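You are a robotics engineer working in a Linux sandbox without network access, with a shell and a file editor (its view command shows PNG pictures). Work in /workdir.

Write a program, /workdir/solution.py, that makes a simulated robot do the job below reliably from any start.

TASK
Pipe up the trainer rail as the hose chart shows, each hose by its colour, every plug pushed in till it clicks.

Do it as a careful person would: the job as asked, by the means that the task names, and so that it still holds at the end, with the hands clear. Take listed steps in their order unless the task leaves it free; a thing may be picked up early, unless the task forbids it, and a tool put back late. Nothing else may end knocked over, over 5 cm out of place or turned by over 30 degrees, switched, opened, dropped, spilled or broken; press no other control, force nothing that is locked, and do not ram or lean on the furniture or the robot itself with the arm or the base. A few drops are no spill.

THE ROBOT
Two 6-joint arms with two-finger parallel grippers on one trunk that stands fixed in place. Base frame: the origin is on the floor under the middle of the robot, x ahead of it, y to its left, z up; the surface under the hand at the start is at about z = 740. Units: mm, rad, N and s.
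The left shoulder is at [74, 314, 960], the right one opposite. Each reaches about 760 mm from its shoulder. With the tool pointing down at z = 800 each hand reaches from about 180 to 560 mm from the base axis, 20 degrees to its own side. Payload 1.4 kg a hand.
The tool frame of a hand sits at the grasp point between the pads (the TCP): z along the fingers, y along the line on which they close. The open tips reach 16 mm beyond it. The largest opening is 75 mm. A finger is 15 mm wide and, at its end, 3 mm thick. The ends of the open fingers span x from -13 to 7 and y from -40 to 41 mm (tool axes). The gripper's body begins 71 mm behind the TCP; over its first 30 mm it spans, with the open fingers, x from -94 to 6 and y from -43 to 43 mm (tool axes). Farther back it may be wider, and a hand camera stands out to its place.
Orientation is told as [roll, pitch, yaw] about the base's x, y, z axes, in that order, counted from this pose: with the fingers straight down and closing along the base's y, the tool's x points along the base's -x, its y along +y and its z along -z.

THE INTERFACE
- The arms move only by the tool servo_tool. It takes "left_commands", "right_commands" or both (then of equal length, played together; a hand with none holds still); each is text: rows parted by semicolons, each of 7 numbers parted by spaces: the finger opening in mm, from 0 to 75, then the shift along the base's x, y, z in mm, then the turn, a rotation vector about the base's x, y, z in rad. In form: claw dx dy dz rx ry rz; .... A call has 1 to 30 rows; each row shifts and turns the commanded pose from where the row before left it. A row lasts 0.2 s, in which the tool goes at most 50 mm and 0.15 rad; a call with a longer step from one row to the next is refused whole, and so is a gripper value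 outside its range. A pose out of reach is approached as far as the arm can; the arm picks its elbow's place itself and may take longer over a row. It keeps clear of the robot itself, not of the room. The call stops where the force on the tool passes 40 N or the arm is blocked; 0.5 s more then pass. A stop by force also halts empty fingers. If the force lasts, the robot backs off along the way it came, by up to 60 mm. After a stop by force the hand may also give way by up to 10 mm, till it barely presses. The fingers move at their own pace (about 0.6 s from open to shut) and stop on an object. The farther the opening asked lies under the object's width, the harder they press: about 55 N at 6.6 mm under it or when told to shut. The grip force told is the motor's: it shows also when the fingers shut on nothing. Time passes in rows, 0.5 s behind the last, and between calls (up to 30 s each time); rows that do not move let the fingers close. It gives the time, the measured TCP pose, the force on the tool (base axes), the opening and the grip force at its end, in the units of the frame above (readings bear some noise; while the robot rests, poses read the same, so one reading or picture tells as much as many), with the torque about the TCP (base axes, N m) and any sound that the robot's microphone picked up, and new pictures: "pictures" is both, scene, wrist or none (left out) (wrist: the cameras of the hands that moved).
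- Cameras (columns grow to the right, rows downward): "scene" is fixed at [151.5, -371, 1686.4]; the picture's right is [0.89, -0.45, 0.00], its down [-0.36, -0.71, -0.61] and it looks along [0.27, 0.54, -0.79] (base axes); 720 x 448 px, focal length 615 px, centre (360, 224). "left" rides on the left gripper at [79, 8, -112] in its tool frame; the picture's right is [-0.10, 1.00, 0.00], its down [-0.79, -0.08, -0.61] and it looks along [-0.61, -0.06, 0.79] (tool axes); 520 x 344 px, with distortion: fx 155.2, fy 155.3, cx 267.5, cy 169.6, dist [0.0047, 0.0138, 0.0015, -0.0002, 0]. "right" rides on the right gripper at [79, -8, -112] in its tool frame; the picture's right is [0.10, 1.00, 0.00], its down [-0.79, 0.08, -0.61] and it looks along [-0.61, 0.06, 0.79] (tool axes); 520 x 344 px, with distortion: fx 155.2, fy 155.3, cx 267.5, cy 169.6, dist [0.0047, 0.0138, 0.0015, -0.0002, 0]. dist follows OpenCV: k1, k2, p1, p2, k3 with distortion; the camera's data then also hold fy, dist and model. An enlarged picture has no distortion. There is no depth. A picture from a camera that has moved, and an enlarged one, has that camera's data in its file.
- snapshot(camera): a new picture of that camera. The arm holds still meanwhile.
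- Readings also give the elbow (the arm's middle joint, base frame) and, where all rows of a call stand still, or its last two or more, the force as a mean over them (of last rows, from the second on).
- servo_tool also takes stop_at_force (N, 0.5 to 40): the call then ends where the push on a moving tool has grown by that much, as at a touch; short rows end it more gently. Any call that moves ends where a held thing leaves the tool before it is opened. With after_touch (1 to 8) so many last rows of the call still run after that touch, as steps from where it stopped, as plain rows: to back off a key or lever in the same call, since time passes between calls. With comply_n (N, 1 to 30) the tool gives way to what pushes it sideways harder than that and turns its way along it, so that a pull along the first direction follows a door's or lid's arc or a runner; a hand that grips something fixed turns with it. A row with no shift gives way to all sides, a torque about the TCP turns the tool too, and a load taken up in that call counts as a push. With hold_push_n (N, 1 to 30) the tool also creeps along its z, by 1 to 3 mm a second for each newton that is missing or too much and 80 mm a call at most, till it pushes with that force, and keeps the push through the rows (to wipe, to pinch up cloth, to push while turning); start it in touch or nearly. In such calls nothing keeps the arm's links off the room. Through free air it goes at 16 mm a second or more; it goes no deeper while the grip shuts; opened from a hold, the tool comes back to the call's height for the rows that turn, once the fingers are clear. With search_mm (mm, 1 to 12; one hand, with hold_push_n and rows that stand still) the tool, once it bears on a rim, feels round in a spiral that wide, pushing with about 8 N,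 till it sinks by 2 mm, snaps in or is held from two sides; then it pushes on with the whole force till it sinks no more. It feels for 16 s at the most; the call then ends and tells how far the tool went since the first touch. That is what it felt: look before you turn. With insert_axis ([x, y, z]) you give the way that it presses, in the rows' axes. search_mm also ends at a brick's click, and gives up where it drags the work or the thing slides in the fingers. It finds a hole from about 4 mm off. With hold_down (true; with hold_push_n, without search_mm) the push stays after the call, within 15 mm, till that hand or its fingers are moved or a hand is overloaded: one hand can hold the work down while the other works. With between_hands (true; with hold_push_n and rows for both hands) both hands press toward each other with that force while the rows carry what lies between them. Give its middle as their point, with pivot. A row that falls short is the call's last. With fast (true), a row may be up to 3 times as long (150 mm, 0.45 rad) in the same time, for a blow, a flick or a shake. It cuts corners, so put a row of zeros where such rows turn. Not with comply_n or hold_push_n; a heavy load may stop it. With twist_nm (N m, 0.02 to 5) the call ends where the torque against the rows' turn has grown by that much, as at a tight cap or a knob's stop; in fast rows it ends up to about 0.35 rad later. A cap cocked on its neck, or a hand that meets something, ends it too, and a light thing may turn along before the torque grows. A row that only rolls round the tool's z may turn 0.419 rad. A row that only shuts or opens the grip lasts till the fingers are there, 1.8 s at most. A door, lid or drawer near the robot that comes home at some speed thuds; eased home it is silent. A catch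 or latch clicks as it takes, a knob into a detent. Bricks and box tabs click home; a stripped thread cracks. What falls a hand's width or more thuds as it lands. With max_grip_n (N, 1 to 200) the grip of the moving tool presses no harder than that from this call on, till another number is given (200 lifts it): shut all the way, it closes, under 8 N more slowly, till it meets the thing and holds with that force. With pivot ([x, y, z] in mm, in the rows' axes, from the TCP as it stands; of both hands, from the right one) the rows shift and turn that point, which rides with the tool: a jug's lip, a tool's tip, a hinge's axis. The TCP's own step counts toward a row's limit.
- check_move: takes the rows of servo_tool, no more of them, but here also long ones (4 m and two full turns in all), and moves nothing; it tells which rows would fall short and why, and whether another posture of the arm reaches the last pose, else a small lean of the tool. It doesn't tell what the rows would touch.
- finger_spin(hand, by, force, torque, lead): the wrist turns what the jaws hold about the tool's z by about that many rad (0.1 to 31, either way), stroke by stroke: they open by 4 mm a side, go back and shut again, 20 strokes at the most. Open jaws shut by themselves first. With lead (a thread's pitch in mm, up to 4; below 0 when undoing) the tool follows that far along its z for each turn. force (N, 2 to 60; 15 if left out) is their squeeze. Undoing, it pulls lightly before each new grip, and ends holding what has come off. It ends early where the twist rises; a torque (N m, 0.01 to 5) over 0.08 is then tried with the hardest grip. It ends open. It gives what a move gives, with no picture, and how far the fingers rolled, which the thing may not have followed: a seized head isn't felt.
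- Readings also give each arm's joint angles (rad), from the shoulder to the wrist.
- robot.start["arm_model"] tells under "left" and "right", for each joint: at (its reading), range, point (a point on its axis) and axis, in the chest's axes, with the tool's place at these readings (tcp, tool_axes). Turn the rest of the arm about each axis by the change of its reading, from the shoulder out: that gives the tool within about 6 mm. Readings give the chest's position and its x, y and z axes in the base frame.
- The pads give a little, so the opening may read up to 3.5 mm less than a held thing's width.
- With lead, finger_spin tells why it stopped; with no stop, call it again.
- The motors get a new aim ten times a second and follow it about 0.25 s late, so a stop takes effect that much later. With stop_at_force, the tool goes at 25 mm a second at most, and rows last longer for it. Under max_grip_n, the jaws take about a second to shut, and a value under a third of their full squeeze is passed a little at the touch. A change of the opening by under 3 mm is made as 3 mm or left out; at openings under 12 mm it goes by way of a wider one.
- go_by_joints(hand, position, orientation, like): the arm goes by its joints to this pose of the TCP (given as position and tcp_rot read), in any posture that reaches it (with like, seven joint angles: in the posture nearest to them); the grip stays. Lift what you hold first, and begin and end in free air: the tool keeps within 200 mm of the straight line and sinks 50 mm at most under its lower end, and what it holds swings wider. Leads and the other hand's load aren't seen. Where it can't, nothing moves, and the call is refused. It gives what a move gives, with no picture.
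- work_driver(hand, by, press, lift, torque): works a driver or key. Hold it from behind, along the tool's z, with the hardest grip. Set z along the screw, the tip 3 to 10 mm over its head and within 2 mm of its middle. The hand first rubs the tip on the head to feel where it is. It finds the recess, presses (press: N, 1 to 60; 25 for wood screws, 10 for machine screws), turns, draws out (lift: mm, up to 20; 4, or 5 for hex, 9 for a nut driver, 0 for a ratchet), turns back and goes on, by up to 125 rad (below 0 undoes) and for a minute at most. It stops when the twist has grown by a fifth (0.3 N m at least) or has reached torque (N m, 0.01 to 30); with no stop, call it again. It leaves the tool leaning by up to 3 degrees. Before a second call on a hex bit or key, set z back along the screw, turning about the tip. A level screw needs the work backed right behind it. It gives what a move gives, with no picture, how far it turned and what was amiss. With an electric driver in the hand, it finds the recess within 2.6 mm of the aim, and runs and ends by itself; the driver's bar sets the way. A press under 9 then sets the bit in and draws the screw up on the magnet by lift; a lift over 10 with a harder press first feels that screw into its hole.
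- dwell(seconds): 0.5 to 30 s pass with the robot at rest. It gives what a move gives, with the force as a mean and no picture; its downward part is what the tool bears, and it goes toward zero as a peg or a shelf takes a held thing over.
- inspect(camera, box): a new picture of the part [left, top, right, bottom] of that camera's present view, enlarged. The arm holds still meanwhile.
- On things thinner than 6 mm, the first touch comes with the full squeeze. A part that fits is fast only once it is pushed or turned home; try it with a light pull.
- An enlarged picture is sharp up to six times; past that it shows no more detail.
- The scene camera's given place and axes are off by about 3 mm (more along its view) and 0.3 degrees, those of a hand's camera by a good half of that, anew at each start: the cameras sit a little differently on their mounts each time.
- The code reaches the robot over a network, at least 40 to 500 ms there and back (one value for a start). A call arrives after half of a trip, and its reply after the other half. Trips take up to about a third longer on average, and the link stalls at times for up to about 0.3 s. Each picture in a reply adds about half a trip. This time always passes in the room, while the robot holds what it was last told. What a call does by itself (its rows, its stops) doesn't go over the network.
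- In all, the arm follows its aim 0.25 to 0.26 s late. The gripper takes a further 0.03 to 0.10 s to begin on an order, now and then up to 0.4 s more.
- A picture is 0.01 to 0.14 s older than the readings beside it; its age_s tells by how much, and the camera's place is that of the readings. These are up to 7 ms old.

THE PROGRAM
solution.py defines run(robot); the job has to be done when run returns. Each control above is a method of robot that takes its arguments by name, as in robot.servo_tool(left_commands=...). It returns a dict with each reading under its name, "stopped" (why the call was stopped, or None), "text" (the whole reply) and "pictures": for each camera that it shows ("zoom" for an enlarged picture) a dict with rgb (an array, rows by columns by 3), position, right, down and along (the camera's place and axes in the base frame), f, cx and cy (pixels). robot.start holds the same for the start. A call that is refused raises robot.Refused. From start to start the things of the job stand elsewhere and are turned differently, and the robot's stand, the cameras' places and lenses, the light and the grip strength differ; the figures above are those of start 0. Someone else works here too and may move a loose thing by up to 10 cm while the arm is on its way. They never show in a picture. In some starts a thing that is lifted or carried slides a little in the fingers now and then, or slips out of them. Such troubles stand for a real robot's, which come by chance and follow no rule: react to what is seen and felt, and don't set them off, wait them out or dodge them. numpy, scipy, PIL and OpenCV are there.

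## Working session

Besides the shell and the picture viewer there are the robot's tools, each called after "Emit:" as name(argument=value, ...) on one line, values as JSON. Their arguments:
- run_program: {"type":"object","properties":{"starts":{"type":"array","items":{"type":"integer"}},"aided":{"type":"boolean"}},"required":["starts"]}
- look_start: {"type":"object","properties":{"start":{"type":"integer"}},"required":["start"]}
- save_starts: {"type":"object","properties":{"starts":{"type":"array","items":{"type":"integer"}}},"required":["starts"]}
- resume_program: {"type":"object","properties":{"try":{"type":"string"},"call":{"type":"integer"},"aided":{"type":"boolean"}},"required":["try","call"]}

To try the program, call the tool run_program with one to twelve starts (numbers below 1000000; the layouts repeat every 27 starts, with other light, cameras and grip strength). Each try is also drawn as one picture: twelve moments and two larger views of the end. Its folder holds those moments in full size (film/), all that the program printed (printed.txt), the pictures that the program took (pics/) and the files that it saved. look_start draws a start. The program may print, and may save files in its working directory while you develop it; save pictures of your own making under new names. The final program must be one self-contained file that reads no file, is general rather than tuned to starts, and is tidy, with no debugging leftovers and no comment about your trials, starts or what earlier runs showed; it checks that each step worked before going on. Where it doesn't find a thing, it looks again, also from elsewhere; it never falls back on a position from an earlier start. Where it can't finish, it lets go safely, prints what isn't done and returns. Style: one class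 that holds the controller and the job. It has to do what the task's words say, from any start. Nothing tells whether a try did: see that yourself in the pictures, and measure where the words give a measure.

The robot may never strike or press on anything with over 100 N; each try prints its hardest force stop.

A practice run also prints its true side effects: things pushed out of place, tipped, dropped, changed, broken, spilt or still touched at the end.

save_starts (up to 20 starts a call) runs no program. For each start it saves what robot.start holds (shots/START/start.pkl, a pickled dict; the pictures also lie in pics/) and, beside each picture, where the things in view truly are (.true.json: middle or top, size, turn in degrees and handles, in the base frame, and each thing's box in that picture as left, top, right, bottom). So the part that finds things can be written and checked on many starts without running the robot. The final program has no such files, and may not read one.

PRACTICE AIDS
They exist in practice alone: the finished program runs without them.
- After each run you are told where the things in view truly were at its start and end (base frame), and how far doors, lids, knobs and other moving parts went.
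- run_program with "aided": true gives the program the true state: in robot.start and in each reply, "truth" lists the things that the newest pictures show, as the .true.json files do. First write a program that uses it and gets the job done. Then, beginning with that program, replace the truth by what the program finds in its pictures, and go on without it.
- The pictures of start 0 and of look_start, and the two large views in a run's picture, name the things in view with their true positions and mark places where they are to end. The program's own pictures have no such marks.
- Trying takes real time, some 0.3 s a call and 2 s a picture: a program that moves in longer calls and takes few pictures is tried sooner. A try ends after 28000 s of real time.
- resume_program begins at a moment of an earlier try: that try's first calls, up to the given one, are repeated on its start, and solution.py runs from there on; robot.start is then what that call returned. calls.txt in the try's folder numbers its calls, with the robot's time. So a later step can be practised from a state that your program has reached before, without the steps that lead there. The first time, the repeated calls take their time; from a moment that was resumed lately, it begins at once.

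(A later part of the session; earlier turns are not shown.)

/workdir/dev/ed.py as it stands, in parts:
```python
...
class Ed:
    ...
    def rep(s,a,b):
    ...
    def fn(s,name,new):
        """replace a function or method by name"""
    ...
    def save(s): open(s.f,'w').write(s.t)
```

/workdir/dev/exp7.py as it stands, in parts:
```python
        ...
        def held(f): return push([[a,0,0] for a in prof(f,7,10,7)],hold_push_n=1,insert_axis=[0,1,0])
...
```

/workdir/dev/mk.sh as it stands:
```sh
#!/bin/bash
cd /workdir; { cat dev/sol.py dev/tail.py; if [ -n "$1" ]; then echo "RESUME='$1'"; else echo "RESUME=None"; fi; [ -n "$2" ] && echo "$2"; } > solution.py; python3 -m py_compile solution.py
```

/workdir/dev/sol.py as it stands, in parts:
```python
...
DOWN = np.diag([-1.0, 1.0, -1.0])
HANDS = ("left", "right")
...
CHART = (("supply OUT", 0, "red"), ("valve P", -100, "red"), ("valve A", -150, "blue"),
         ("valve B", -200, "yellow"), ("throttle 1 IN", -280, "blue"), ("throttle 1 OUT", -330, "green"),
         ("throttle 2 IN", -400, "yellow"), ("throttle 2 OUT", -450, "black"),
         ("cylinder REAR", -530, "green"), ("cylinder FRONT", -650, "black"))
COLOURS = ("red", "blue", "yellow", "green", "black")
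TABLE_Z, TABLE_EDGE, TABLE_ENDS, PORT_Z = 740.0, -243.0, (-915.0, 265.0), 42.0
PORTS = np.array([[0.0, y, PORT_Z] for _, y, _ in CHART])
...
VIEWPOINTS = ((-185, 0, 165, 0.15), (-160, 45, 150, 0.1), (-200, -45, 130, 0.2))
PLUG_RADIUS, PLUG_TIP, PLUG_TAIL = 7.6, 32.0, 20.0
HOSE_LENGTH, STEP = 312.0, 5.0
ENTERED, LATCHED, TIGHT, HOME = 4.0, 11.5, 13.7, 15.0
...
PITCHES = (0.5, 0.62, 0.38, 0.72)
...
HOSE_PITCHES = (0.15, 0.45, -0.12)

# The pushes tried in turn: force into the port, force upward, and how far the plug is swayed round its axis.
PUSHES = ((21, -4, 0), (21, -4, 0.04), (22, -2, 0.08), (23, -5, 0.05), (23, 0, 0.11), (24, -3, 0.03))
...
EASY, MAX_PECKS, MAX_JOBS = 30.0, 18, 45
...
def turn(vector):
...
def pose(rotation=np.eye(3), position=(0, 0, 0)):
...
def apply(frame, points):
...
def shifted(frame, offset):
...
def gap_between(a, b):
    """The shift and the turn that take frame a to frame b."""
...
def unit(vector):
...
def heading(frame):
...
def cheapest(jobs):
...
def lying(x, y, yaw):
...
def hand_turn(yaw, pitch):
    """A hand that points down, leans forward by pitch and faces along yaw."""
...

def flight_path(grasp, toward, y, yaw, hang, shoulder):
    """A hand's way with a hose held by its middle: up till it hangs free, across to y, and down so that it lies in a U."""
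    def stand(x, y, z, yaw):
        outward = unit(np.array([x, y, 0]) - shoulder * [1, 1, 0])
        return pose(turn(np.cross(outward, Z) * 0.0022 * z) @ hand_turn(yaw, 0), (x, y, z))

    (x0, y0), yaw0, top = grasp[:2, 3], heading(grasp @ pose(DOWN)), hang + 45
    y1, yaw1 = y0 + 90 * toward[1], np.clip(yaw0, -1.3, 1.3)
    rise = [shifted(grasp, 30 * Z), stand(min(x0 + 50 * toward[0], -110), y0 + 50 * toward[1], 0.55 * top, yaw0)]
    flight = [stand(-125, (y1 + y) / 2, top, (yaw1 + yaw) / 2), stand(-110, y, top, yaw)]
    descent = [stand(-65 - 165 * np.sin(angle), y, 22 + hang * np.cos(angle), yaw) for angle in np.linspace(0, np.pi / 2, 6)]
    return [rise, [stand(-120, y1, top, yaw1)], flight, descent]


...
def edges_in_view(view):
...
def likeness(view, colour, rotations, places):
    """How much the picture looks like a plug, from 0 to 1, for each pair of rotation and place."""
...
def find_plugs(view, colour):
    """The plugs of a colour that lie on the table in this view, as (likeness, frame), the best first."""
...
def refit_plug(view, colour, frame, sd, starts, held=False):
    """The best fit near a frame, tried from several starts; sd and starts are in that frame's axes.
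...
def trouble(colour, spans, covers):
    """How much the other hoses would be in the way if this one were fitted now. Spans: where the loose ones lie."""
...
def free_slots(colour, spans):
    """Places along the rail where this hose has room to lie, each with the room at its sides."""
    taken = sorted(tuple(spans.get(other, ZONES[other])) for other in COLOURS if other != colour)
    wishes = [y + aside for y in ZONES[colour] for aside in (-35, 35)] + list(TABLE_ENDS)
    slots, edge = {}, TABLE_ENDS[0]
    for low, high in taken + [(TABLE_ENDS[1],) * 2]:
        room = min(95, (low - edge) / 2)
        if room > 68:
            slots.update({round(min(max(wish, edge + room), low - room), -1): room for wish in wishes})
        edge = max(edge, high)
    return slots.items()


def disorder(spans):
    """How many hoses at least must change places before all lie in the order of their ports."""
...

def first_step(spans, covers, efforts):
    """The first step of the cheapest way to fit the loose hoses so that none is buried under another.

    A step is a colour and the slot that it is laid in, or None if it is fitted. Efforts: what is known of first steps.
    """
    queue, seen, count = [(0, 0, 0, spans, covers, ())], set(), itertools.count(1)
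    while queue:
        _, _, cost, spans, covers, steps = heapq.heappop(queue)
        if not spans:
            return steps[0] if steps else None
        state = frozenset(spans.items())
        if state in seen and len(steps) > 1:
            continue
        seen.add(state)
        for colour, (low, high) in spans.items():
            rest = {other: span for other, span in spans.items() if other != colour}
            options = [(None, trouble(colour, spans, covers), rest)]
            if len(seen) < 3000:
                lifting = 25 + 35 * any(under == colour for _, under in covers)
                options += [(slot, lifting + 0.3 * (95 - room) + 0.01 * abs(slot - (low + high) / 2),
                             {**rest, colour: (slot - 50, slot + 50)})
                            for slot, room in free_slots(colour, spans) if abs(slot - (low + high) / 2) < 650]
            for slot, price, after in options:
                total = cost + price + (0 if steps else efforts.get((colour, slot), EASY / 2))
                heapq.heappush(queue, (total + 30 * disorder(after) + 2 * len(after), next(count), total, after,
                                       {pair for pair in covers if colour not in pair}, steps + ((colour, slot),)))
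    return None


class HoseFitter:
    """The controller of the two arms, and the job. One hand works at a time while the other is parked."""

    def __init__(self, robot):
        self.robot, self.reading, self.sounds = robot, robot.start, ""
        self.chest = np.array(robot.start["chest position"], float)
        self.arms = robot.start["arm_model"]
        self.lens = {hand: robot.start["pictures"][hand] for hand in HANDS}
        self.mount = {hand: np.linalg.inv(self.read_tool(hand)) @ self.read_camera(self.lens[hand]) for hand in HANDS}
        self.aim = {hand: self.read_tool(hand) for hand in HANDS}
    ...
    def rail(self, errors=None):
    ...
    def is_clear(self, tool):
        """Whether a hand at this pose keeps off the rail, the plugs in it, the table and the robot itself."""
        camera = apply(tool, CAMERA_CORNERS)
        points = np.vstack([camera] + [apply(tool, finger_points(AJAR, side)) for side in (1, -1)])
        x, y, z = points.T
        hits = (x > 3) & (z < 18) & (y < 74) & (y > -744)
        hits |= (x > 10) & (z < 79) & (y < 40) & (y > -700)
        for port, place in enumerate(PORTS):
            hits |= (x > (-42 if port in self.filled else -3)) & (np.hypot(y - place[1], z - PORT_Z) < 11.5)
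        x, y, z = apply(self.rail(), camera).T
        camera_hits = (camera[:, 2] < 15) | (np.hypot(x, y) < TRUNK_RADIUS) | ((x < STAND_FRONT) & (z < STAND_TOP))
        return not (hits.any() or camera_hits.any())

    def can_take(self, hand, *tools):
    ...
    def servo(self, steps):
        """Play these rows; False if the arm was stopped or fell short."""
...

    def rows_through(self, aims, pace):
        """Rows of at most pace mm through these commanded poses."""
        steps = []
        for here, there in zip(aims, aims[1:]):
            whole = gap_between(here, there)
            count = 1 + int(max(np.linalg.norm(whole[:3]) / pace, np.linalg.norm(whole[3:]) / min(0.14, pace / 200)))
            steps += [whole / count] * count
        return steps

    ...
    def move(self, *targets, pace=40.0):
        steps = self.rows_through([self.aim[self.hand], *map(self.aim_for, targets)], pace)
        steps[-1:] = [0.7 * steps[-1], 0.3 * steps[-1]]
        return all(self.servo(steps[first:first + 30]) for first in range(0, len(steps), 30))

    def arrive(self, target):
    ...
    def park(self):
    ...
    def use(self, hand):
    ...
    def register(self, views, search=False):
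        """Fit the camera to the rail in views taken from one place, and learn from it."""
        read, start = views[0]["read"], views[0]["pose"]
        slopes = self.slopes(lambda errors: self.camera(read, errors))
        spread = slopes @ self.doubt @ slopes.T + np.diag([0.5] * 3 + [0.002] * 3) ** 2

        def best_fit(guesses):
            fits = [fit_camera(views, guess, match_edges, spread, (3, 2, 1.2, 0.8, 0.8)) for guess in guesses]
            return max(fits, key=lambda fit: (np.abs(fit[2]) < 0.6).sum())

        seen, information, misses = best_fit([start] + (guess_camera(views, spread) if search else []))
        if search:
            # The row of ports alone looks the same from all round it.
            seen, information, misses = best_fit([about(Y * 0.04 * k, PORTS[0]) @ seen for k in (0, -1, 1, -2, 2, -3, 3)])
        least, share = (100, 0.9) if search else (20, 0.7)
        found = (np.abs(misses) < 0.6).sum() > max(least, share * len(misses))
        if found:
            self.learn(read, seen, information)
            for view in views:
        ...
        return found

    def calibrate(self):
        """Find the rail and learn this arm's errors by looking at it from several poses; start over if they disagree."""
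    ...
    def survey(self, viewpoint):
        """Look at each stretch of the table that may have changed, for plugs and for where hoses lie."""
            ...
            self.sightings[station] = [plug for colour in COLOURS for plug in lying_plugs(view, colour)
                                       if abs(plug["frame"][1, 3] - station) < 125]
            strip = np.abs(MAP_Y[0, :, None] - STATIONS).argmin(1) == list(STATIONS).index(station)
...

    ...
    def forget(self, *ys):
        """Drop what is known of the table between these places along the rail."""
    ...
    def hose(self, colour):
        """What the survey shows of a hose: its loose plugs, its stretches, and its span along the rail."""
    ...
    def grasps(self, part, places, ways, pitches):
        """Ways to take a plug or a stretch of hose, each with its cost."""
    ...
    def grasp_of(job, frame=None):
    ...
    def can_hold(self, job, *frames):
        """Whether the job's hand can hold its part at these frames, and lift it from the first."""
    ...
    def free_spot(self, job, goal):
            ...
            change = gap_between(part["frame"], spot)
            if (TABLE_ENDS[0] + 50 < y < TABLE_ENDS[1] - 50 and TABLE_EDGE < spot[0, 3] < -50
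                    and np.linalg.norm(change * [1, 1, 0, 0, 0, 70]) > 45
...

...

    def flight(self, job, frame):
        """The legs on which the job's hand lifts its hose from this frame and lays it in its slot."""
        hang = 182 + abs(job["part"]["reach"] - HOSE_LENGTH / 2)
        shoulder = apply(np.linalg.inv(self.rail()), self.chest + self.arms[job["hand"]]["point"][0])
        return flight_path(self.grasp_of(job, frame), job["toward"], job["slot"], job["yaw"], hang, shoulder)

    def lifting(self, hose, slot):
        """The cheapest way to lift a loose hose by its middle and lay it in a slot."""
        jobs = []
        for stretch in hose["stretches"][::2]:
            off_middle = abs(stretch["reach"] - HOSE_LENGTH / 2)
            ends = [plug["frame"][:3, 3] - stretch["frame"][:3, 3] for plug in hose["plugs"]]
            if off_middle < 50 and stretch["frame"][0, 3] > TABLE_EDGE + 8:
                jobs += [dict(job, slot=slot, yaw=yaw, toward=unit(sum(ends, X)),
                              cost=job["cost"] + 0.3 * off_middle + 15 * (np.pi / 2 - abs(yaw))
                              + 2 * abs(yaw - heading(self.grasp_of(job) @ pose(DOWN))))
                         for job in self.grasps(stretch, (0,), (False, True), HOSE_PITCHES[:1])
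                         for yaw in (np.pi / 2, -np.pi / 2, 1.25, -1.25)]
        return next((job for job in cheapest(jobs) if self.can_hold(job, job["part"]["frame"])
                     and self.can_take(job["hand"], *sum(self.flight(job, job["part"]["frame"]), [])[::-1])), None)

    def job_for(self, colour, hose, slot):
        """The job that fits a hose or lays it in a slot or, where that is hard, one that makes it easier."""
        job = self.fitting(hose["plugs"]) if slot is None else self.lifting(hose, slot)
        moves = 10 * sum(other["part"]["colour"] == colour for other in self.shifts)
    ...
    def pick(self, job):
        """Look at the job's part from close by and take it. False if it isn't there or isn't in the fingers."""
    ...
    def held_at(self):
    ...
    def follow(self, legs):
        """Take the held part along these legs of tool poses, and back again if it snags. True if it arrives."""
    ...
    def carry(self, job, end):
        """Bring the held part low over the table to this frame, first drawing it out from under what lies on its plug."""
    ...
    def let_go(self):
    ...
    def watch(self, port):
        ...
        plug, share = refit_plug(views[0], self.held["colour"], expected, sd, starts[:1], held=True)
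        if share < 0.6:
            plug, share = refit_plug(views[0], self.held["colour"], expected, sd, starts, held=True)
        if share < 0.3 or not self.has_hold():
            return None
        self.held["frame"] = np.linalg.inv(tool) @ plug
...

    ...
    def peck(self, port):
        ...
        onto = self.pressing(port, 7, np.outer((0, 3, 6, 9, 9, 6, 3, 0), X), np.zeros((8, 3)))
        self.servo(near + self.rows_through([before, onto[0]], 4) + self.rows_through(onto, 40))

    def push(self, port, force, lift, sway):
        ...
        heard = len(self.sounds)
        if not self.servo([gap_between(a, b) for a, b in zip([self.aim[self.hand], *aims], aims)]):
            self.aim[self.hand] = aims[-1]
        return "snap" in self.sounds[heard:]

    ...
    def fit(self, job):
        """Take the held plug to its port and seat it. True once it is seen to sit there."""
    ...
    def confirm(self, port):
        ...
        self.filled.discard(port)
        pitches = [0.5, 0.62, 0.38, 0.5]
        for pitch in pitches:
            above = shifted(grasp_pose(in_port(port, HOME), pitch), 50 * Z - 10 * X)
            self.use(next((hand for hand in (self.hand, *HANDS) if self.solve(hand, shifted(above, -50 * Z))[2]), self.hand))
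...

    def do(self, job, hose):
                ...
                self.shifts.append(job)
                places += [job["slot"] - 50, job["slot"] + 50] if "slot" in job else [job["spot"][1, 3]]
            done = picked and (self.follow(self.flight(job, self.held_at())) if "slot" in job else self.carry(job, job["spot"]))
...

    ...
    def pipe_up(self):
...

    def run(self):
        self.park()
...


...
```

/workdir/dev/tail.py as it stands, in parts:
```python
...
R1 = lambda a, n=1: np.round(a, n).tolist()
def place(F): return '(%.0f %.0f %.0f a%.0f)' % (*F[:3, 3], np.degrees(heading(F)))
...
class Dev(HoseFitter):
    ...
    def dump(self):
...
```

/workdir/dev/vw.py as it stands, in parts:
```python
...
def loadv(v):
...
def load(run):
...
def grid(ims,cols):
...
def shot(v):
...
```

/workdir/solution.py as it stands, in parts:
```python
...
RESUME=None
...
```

```bash
cd /workdir/dev; python3 - <<'E'
from ed import *
e=Ed()
e.rep('''        least, share = (100, 0.9) if search else (20, 0.7)
        found = (np.abs(misses) < 0.6).sum() > max(least, share * len(misses))
''','''        expected = sum(edges_in_view(dict(view, pose=seen)).sum() for view in views)
        needed = max(100, 0.9 * len(misses), 0.55 * expected) if search else max(20, 0.7 * len(misses))
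        found = (np.abs(misses) < 0.6).sum() > needed
''')
e.rep('''        if share < 0.6:
            plug, share = refit_plug(views[0], self.held["colour"], expected, sd, starts, held=True)
''','''        if share < 0.6:
            slipped = refit_plug(views[0], self.held["colour"], expected, sd, starts[1:], held=True)
            plug, share = slipped if slipped[1] > share + 0.1 else (plug, share)
''')
e.rep('''        return all(self.servo(steps[first:first + 30]) for first in range(0, len(steps), 30))
''','''        return self.play(steps)
''')
e.rep('''    def rows_through(self''','''    def play(self, steps):
        return all(self.servo(steps[first:first + 30]) for first in range(0, len(steps), 30))

    def rows_through(self''')
e.rep('self.servo(near + self.rows_through([before','self.play(near + self.rows_through([before')
e.rep('''        if not self.servo([gap_between(a, b) for a, b in zip([self.aim[self.hand], *aims], aims)]):
            self.aim[self.hand] = aims[-1]
''','''        if not self.play(self.rows_through([self.aim[self.hand], *aims], 28)):
            self.aim[self.hand] = aims[-1]
''')
e.rep('- station) < 125]','- station) < 110]')
e.rep('TABLE_Z, TABLE_EDGE, TABLE_ENDS, PORT_Z = 740.0, -243.0, (-915.0, 265.0), 42.0','TABLE_Z, TABLE_EDGE, ROOM, PORT_Z = 740.0, -243.0, (-870.0, 232.0), 42.0')
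e.rep('list(TABLE_ENDS)','list(ROOM)'); e.rep('{}, TABLE_ENDS[0]','{}, ROOM[0]'); e.rep('[(TABLE_ENDS[1],) * 2]','[(ROOM[1], ROOM[1])]')
e.rep('(TABLE_ENDS[0] + 50 < y < TABLE_ENDS[1] - 50 and','(ROOM[0] + 40 < y < ROOM[1] - 40 and')
e.rep('''        hits |= (x > 10)''','''        hits |= (x < TABLE_EDGE - 3) & (z < 1)
        hits |= (x > 10)''')
e.fn('flight_path','''def flight_path(grasp, toward, descent, yaw, pitch, shoulder):
    """A hand's way with a hose: up till it hangs free, across, and down through the points of the descent."""
    def stand(x, y, z, yaw):
        outward = unit(np.array([x, y, 0]) - shoulder * [1, 1, 0])
        lean = turn(np.cross(outward, Z) * 0.0022 * z)
        return pose(lean @ hand_turn(yaw, pitch * (1 - z / top)), (x, y, z))

    (x0, y0), yaw0, y, top = grasp[:2, 3], heading(grasp @ pose(DOWN)), descent[0, 1], descent[0, 2] + 23
    y1, yaw1 = y0 + 90 * toward[1], np.clip(yaw0, -1.3, 1.3)
    rise = [shifted(grasp, 30 * Z), stand(min(x0 + 50 * toward[0], -110), y0 + 50 * toward[1], 0.55 * top, yaw0)]
    flight = [stand(-125, (y1 + y) / 2, top, (yaw1 + yaw) / 2), stand(-110, y, top, yaw)]
    return [rise, [stand(-120, y1, top, yaw1)], flight, [stand(*point, yaw) for point in descent]]
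''')
e.fn('flight','''    def flight(self, job, frame):
        """The legs on which the job's hand lifts its hose from this frame and lays it in its slot."""
        shoulder = apply(np.linalg.inv(self.rail()), self.chest + self.arms[job["hand"]]["point"][0])
        return flight_path(self.grasp_of(job, frame), job["toward"], job["descent"] + Y * job["slot"], job["yaw"],
                           job["pitch"] * (job["part"]["reach"] < 0), shoulder)
''')
e.fn('lifting','''    def lifting(self, hose, slot):
        """The cheapest way to lift a loose hose, by its middle or else by a plug, and lay it in a slot."""
        jobs = []
        for part in hose["stretches"][::2] + hose["plugs"]:
            ends = [plug["frame"][:3, 3] - part["frame"][:3, 3] for plug in hose["plugs"] if plug is not part]
            off_middle, common = abs(part["reach"] - HOSE_LENGTH / 2), dict(slot=slot, toward=unit(sum(ends, X)))
            if part["reach"] < 0:
                jobs += [dict(job, **common, yaw=0, descent=DESCENT_BY_PLUG * (1, side, 1), cost=job["cost"] + 14)
                         for job in self.grasps(part, (0, -4), (False,), PITCHES) for side in (1, -1)]
            elif off_middle < 22 and all(np.linalg.norm(end) > 70 for end in ends):
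                jobs += [dict(job, **common, yaw=yaw, descent=DESCENT_BY_MIDDLE * (1, 1, 1 + off_middle / 200),
                              cost=job["cost"] + 0.3 * off_middle + 15 * (np.pi / 2 - abs(yaw))
                              + 2 * abs(yaw - heading(self.grasp_of(job) @ pose(DOWN))))
                         for job in self.grasps(part, (0,), (False, True), HOSE_PITCHES[:1])
                         for yaw in (np.pi / 2, -np.pi / 2, 1.25, -1.25)]
        return next((job for job in cheapest(jobs) if self.can_hold(job, job["part"]["frame"])
                     and self.can_take(job["hand"], *sum(self.flight(job, job["part"]["frame"]), [])[::-1])), None)
''')
e.rep('''# The pushes tried''','''# The hand's way down that lays a hanging hose in a U with its plugs toward the rail, held by its middle or by a plug.
DESCENT_BY_MIDDLE = np.array([(-65 - 160 * np.sin(a), 0, 22 + 182 * np.cos(a)) for a in np.linspace(0, np.pi / 2, 6)])
DESCENT_BY_PLUG = np.array([(-10, -45, 360), (-10, -45, 335), (-80, -45, 305), (-135, -45, 240), (-145, -25, 160),
                            (-120, 20, 80), (-95, 45, 21)])

# The pushes tried''')
e.fn('first_step','''def first_step(spans, covers, efforts):
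    """The first step of the cheapest way to fit the loose hoses so that none is buried under another.

    A step is a colour and the slot that it is laid in, or None if it is fitted. Efforts: what is known of first steps.
    """
    def effort(colour, slot, steps):
        """A hose that is hard to take stays so until it or one that touches it has been moved."""
        if not steps:
            return efforts.get((colour, slot), EASY / 2)
        low, high = first_spans[colour]
        if any(first_spans[moved][0] < high + 15 and first_spans[moved][1] > low - 15 for moved, _ in steps):
            return 0
        known = [cost for step, cost in efforts.items() if step[0] == colour and (step[1] is None) == (slot is None)]
        return np.clip(min(known, default=0) - EASY / 2, 0, 80)

    queue, seen, count, first_spans = [(0, 0, 0, spans, covers, ())], set(), itertools.count(1), spans
    while queue:
        _, _, cost, spans, covers, steps = heapq.heappop(queue)
        if not spans:
            return steps[0] if steps else None
        state = frozenset(spans.items())
        if state in seen and len(steps) > 1:
            continue
        seen.add(state)
        for colour, (low, high) in spans.items():
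            rest = {other: span for other, span in spans.items() if other != colour}
            options = [(None, trouble(colour, spans, covers), rest)]
            if len(seen) < 3000:
                lifting = 25 + 35 * any(under == colour for _, under in covers)
                options += [(slot, lifting + 0.3 * (95 - room) + 0.01 * abs(slot - (low + high) / 2),
                             {**rest, colour: (slot - 50, slot + 50)})
                            for slot, room in free_slots(colour, spans) if abs(slot - (low + high) / 2) < 650]
            for slot, price, after in options:
                total = cost + price + effort(colour, slot, steps)
                heapq.heappush(queue, (total + 30 * disorder(after) + 2 * len(after), next(count), total, after,
                                       {pair for pair in covers if colour not in pair}, steps + ((colour, slot),)))
    return None
''')
e.save()
E
cat off.py; cat > pl.py <<'E'
"""plans for all layouts from truth"""
from sol import *
import pickle,json,glob,time
R=pickle.load(open('rails.pkl','rb'))
for n in range(27):
    T={}
    for f in glob.glob(f'../shots/{n}/pics/*.true.json'):
        for t in json.load(open(f))['things']: T[(t['name'],tuple(t['centre']))]=t
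    x0,y0,a=R[n]; ys={}
    for t in T.values():
        c=t['name'].split()[0]
        if c in COLOURS: ys.setdefault(c,[]).extend([t['centre'][1]-y0] if 'plug' in t['name'] else [q[1]-y0 for q in t.get('corners',[])][:0]+[t['centre'][1]-y0-45,t['centre'][1]-y0+45])
    spans={c:(round(min(v)),round(max(v))) for c,v in ys.items()}; out=[]; t0=time.time()
    while spans and len(out)<14:
        c,s=first_step(spans,set(),{})
        if s is None: t=trouble(c,spans,set()); out.append(c[:3].upper()+('!%d'%t if t else '')); del spans[c]
        else: out.append('%s>%d'%(c[:3],s)); spans[c]=(s-55,s+57)
    print(n,' '.join(out),'%.1fs'%(time.time()-t0))
E
python3 pl.py
```

```text
"""offline: plan from a saved survey"""
from an4 import *
import sol,time
class Fake:
    def __init__(s): s.start=pickle.load(open('../shots/0/start.pkl','rb'))
place=lambda F:'(%.0f %.0f a%.0f)'%(*F[:2,3],np.degrees(heading(F)))
def restore(run,k):
    D=load(run); st=D['states'][k+1]; s=HoseFitter(Fake()); s.__dict__.update(D['fixed']); s.__dict__.update(st); s.litter=litter_of(D,st['calls'])
    return s
def show(job):
    return job and (job['part']['colour'],place(job['part']['frame']),job['part']['reach'],job['hand'],job['pitch'],job['backward'],job.get('port'),job.get('slot'),job.get('yaw'),'spot' in job and place(job['spot']),round(job['cost']))
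if __name__=='__main__':
  for run,k in [a.split(':') for a in sys.argv[1:]]:
    s=restore(run,int(k))
    if run<'027':
        s.setbacks=[]; s.shifts=[]
        for f in s.sightings.values():
            for p in f: p['reach']=-20.
    s.map_plugs(); t=time.time(); H={c:s.hose(c) for c in COLOURS if s.open_ports(c)}; t1=time.time()
    print(run,k,{c:(h['span'],{x['under'] for x in h['stretches']}-{None}) for c,h in H.items()})
    print('   ',show(s.next_job(H,False)),'%.1f %.1f'%(t1-t,time.time()-t1))
0 bla>-720 red>30 YEL BLU RED GRE BLA 0.0s
1 red>140 gre>-290 BLA GRE YEL BLU RED 0.0s
2 red>40 YEL!15 BLU RED gre>-680 gre>-680 gre>-680 gre>-680 gre>-680 gre>-680 gre>-680 gre>-680 gre>-680 gre>-680 0.0s
3 gre>-590 bla>-740 red>160 YEL BLU RED GRE BLA 0.0s
4 bla>-730 red>150 YEL BLU RED GRE BLA 0.0s
5 bla>-710 GRE BLA red>160 YEL BLU RED 0.0s
6 gre>-260 red>140 BLA GRE YEL BLU RED 0.0s
7 bla>-750 red>30 YEL BLU RED GRE BLA 0.0s
8 blu>-90 red>60 BLA gre>-380 GRE YEL BLU RED 0.0s
9 red>50 gre>-350 BLA GRE YEL BLU RED 0.0s
10 bla>-800 red>-510 YEL BLU red>-60 RED GRE BLA 0.0s
11 red>60 bla>-800 YEL BLU RED GRE BLA 0.0s
12 blu>0 red>140 gre>-330 BLA GRE YEL BLU RED 0.0s
13 bla>-720 blu>-30 red>120 YEL BLU RED GRE BLA 0.0s
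14 red>140 gre>-780 BLA gre>-360 GRE YEL BLU RED 0.0s
15 bla>-690 blu>-20 red>130 YEL BLU RED GRE BLA 0.0s
16 red>70 YEL BLU RED gre>-630 bla>-780 GRE BLA 0.0s
17 red>-510 gre>-660 bla>-790 YEL BLU red>-60 RED GRE BLA 0.0s
18 red>160 YEL BLU RED gre>-660 bla>-790 GRE BLA 0.0s
19 bla>-730 blu>30 red>160 YEL BLU RED GRE BLA 0.0s
20 red>40 blu>-110 YEL BLU RED bla>-800 GRE BLA 0.0s
21 bla>-710 red>140 GRE BLA blu>-20 YEL BLU RED 0.0s
22 bla>-730 GRE BLA red>150 YEL BLU RED 0.0s
23 gre>-630 bla>-780 red>-480 YEL BLU red>-60 RED GRE BLA 0.0s
24 bla>-740 red>140 YEL BLU RED GRE BLA 0.0s
25 gre>-560 bla>-710 red>150 YEL BLU RED GRE BLA 0.0s
26 BLA blu>0 red>140 gre>-360 GRE YEL BLU RED 0.0s
```

```bash
cd /workdir/dev; python3 - <<'E'
from ed import *
e=Ed()
e.rep('''                             {**rest, colour: (slot - 50, slot + 50)})
                            for slot, room in free_slots(colour, spans) if abs(slot - (low + high) / 2) < 650]''','''                             {**rest, colour: (slot - LAID_WIDTH / 2, slot + LAID_WIDTH / 2)})
                            for slot, room in free_slots(colour, spans)
                            if 30 < max(slot - low, high - slot) - LAID_WIDTH / 2 < 650]''')
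e.rep('HOSE_LENGTH, STEP = 312.0, 5.0','HOSE_LENGTH, LAID_WIDTH, STEP = 312.0, 110.0, 5.0')
e.rep('[job["slot"] - 50, job["slot"] + 50]','[job["slot"] - LAID_WIDTH / 2, job["slot"] + LAID_WIDTH / 2]')
e.save()
E
python3 pl.py | awk '{print NF-12, $0}' | sort -n | tail -5; grep -n "state 0\|plugs" ../runs/028_start44/log.txt | head -2 | cut -c1-40
cat > x1.py <<'E'
def run(robot):
    s = Dev(robot, RESUME)
    def truth(c):
        r = s.robot.snapshot(camera='scene'); inv = np.linalg.inv(s.rail())
        return [(t['name'][len(c)+1:], R1(apply(inv, t['centre']), 0)) for t in r['truth'] if t['name'].startswith(c)]
    try:
        for c, slot in (('red', -510), ('yellow', -160)):
            s.survey(VIEWPOINTS[0]); h = s.hose(c); job = s.lifting(dict(h, stretches=[]), slot)
            print(c, job and (place(job['part']['frame']), job['hand'], job['pitch'], job['cost'], job['descent'][0]))
            s.use(job['hand']); ok = s.pick(job); print('pick', ok)
            if ok:
                for p in sum(s.flight(job, s.held_at()), []):
                    s.move(p, pace=22); print(place(s.held_at()), truth(c))
            s.let_go(); s.forget(slot - 100, slot + 100); print('end', truth(c))
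        s.survey(VIEWPOINTS[0]); s.save()
    except Exception: print(traceback.format_exc()[-1500:])
    s.dump()
E
./mk.sh 028_start44 "$(cat x1.py)"
```

```text
-2 26 BLA blu>0 red>140 gre>-360 GRE YEL BLU RED 0.0s
-2 3 gre>-590 bla>-740 red>160 YEL BLU RED GRE BLA 0.0s
-2 8 blu>-90 red>60 BLA gre>-380 GRE YEL BLU RED 0.0s
-1 17 gre>-590 bla>-740 blu>20 red>150 YEL BLU RED GRE BLA 0.0s
-1 23 gre>-630 bla>-780 red>-480 YEL BLU red>-60 RED GRE BLA 0.0s
11:[35 33s] --- state 0
12:[52 55s] plugs red[-521, -395](-74 -4
```

Emit:
resume_program(try="028_start44", call=52, aided=true)

```text
start 44: the program ran to its end; ended at 109 s after 51 calls; force stops 0; side effects: none; picture: runs/029_start44/film.png
truly, at the start (base frame, mm): red hose middle [427.0, -116.0, 762.0]; red hose plug middle [472.0, -72.0, 748.0], turned -73.0 degrees; red hose plug middle [506.0, -182.0, 748.0], turned -73.0 degrees; blue hose middle [414.0, 388.0, 744.0]; blue hose plug middle [524.0, 407.0, 748.0], turned -112.0 degrees; blue hose plug middle [481.0, 299.0, 748.0], turned -112.0 degrees; yellow hose middle [343.0, 184.0, 744.0]; yellow hose plug middle [454.0, 192.0, 748.0], turned -117.0 degrees; yellow hose plug middle [401.0, 89.0, 748.0], turned -117.0 degrees; green hose middle [373.0, -342.0, 744.0]; green hose plug middle [483.0, -324.0, 748.0], turned -112.0 degrees; green hose plug middle [440.0, -432.0, 748.0], turned -112.0 degrees; black hose middle [342.0, -10.0, 744.0]; black hose plug middle [453.0, 1.0, 748.0], turned -116.0 degrees; black hose plug middle [403.0, -103.0, 748.0], turned -116.0 degrees
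truly, at the end (base frame, mm): red hose middle [427.0, -116.0, 762.0]; red hose plug middle [472.0, -72.0, 748.0], turned -73.0 degrees; red hose plug middle [506.0, -182.0, 748.0], turned -73.0 degrees; blue hose middle [414.0, 388.0, 744.0]; blue hose plug middle [524.0, 407.0, 748.0], turned -112.0 degrees; blue hose plug middle [481.0, 299.0, 748.0], turned -112.0 degrees; yellow hose middle [361.0, 212.0, 747.0]; yellow hose plug middle [441.0, 158.0, 748.0], turned 87.0 degrees; yellow hose plug middle [462.0, 211.0, 748.0], turned 62.0 degrees; green hose middle [373.0, -342.0, 744.0]; green hose plug middle [483.0, -324.0, 748.0], turned -112.0 degrees; green hose plug middle [440.0, -432.0, 748.0], turned -112.0 degrees; black hose middle [342.0, -10.0, 744.0]; black hose plug middle [453.0, 1.0, 748.0], turned -116.0 degrees; black hose plug middle [403.0, -103.0, 748.0], turned -116.0 degrees
red ('(-74 -404 5 a17)', 'right', 0.5, np.float64(14.0), array([-10, -45, 360]))
pick False
end [('hose', [-106.0, -455.0, 22.0]), ('hose plug', [-60.0, -412.0, 8.0]), ('hose plug', [-28.0, -522.0, 8.0])]
yellow ('(-145 -238 6 a-27)', 'left', 0.5, np.float64(14.0), array([-10, -45, 360]))
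pick True
(-151 -236 37 a-27) [('hose', [-185.0, -151.0, 13.0]), ('hose plug', [-72.0, -147.0, 9.0]), ('hose plug', [-130.0, -245.0, 35.0])]
(-125 -194 198 a-27) [('hose', [-169.0, -146.0, 95.0]), ('hose plug', [-67.0, -139.0, 11.0]), ('hose plug', [-106.0, -205.0, 197.0])]
(-115 -159 374 a-26) [('hose', [-151.0, -141.0, 229.0]), ('hose plug', [-122.0, -124.0, 57.0]), ('hose plug', [-97.0, -170.0, 375.0])]
(-119 -182 375 a-14) [('hose', [-179.0, -177.0, 233.0]), ('hose plug', [-182.0, -159.0, 59.0]), ('hose plug', [-101.0, -191.0, 376.0])]
(-106 -206 373 a-3) [('hose', [-156.0, -213.0, 232.0]), ('hose plug', [-137.0, -197.0, 59.0]), ('hose plug', [-87.0, -213.0, 373.0])]
(-4 -209 353 a-2) [('hose', [-58.0, -226.0, 213.0]), ('hose plug', [-47.0, -215.0, 38.0]), ('hose plug', [13.0, -219.0, 354.0])]
(-4 -208 324 a-2) [('hose', [-75.0, -220.0, 195.0]), ('hose plug', [-63.0, -199.0, 27.0]), ('hose plug', [15.0, -217.0, 324.0])]
(-74 -207 295 a-2) [('hose', [-134.0, -213.0, 169.0]), ('hose plug', [-76.0, -197.0, 21.0]), ('hose plug', [-54.0, -214.0, 294.0])]
(-130 -207 230 a-1) [('hose', [-181.0, -205.0, 117.0]), ('hose plug', [-85.0, -196.0, 12.0]), ('hose plug', [-110.0, -213.0, 229.0])]
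(-141 -189 153 a-1) [('hose', [-195.0, -186.0, 65.0]), ('hose plug', [-88.0, -195.0, 9.0]), ('hose plug', [-120.0, -196.0, 152.0])]
(-116 -142 72 a-0) [('hose', [-187.0, -166.0, 41.0]), ('hose plug', [-88.0, -194.0, 9.0]), ('hose plug', [-93.0, -151.0, 71.0])]
(-92 -115 13 a0) [('hose', [-171.0, -146.0, 21.0]), ('hose plug', [-87.0, -188.0, 9.0]), ('hose plug', [-69.0, -125.0, 12.0])]
end [('hose', [-165.0, -125.0, 8.0]), ('hose plug', [-86.0, -181.0, 9.0]), ('hose plug', [-64.0, -128.0, 9.0])]
```

```bash
cd /workdir/dev; python3 - <<'E'
from vw import *
D=load('029_start44'); V=[v for v in D['views'] if v['tag']=='pick'][:2]
v=loadv(V[1])
for a,f in find_plugs(v,'red'):
    g,s=refit_plug(v,'red',f,(3,3,1.5,.05,.08,.2),[np.eye(4)]); print(round(a,2),round(s,2),f[:3,3].round(),np.degrees(heading(f)).round())
f=lying(-74,-404,.3); print(likeness(v,'red',f[None,:3,:3],f[None,:3,3]))
cv2.imwrite('m.png',grid([shot(x) for x in V],2)[...,::-1])
E
```

```text
0.82 0.17 [-118. -422.    8.] -110.0
0.76 0.27 [ -88. -378.    8.] 150.0
0.76 0.23 [ -78. -404.    8.] 70.0
0.73 0.04 [-112. -436.    8.] -120.0
0.54 0.06 [ -97. -417.    8.] -70.0
[[0.504144]]
```

View /workdir/dev/m.png

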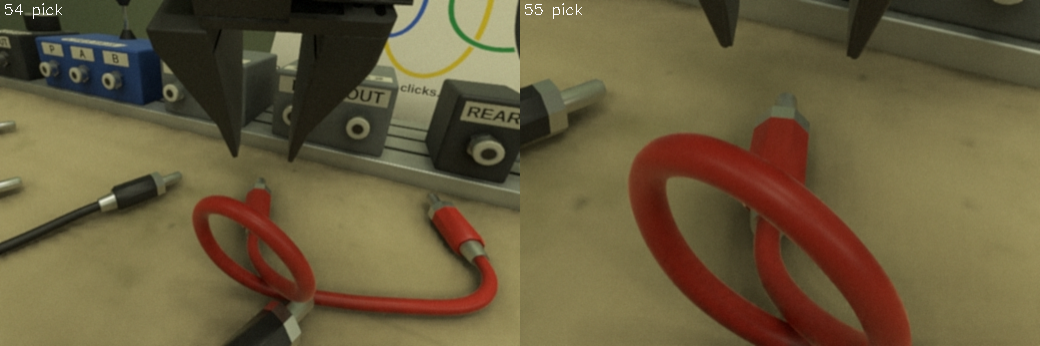

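```bash
cd /workdir/dev; python3 - <<'E'
from ed import *
e=Ed()
e.rep('''[(-10, -45, 360), (-10, -45, 335), (-80, -45, 305), (-135, -45, 240), (-145, -25, 160),
                            (-120, 20, 80), (-95, 45, 21)])''','''[(-15, -48, 375), (-15, -48, 338), (-80, -48, 305), (-135, -48, 240), (-145, -25, 160),
                            (-120, 25, 80), (-100, 52, 19)])''')
e.rep('''        pitches = [0.5, 0.62, 0.38, 0.5]
        for pitch in pitches:
''','''        for pitch in PITCHES[:3] + PITCHES[:1]:
''')
e.fn('do','''    def lay(self, job):
        """Take the held hose to its slot or the held part to its spot, and let go of it. True if it got there."""
        self.shifts.append(job)
        arrived = self.follow(self.flight(job, self.held_at())) if "slot" in job else self.carry(job, job["spot"])
        self.let_go()
        return arrived

    def do(self, job, hose):
        """Carry out one job and forget the stretch of table that it may have changed."""
        self.use(job["hand"])
        if not self.pick(job):
            self.let_go()
            done, goals = False, []
        elif "port" in job:
            done, goals = self.fit(job), [PORTS[job["port"], 1]]
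        elif "slot" in job:
            done, goals = self.lay(job), [job["slot"] - LAID_WIDTH / 2, job["slot"] + LAID_WIDTH / 2]
        else:
            done, goals = self.lay(job), [job["spot"][1, 3]]
        if not done:
            self.setbacks.append(job)
        if done and "slot" in job:
            self.forget(*hose["span"])
            self.forget(*goals)
        else:
            self.forget(*hose["span"], *goals)
''')
t=e.t; i=t.index('    def run(self):'); j=t.index('def run(robot):')
e.t=t[:i]+'''    def get_ready(self):
        """Calibrate both arms on the rail. False if it can't be found."""
        self.park()
        for hand in HANDS[::-1]:
            self.use(hand)
            if not self.calibrate():
                print("The %s hand's camera did not find the rail." % hand)
                return False
        return True

    def run(self):
        try:
            if self.get_ready():
                self.pipe_up()
        except self.robot.Refused as refusal:
            print("The robot refused a call:", refusal)
            self.let_go()
        self.park()
        for port, (name, _, colour) in enumerate(CHART):
            if port not in self.filled:
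                print("Not done: the %s hose is not in %s." % (colour, name))


'''+t[j:]
e.save()
E
./mk.sh "" "MAX_JOBS=24"
```

```text
(no output)
```

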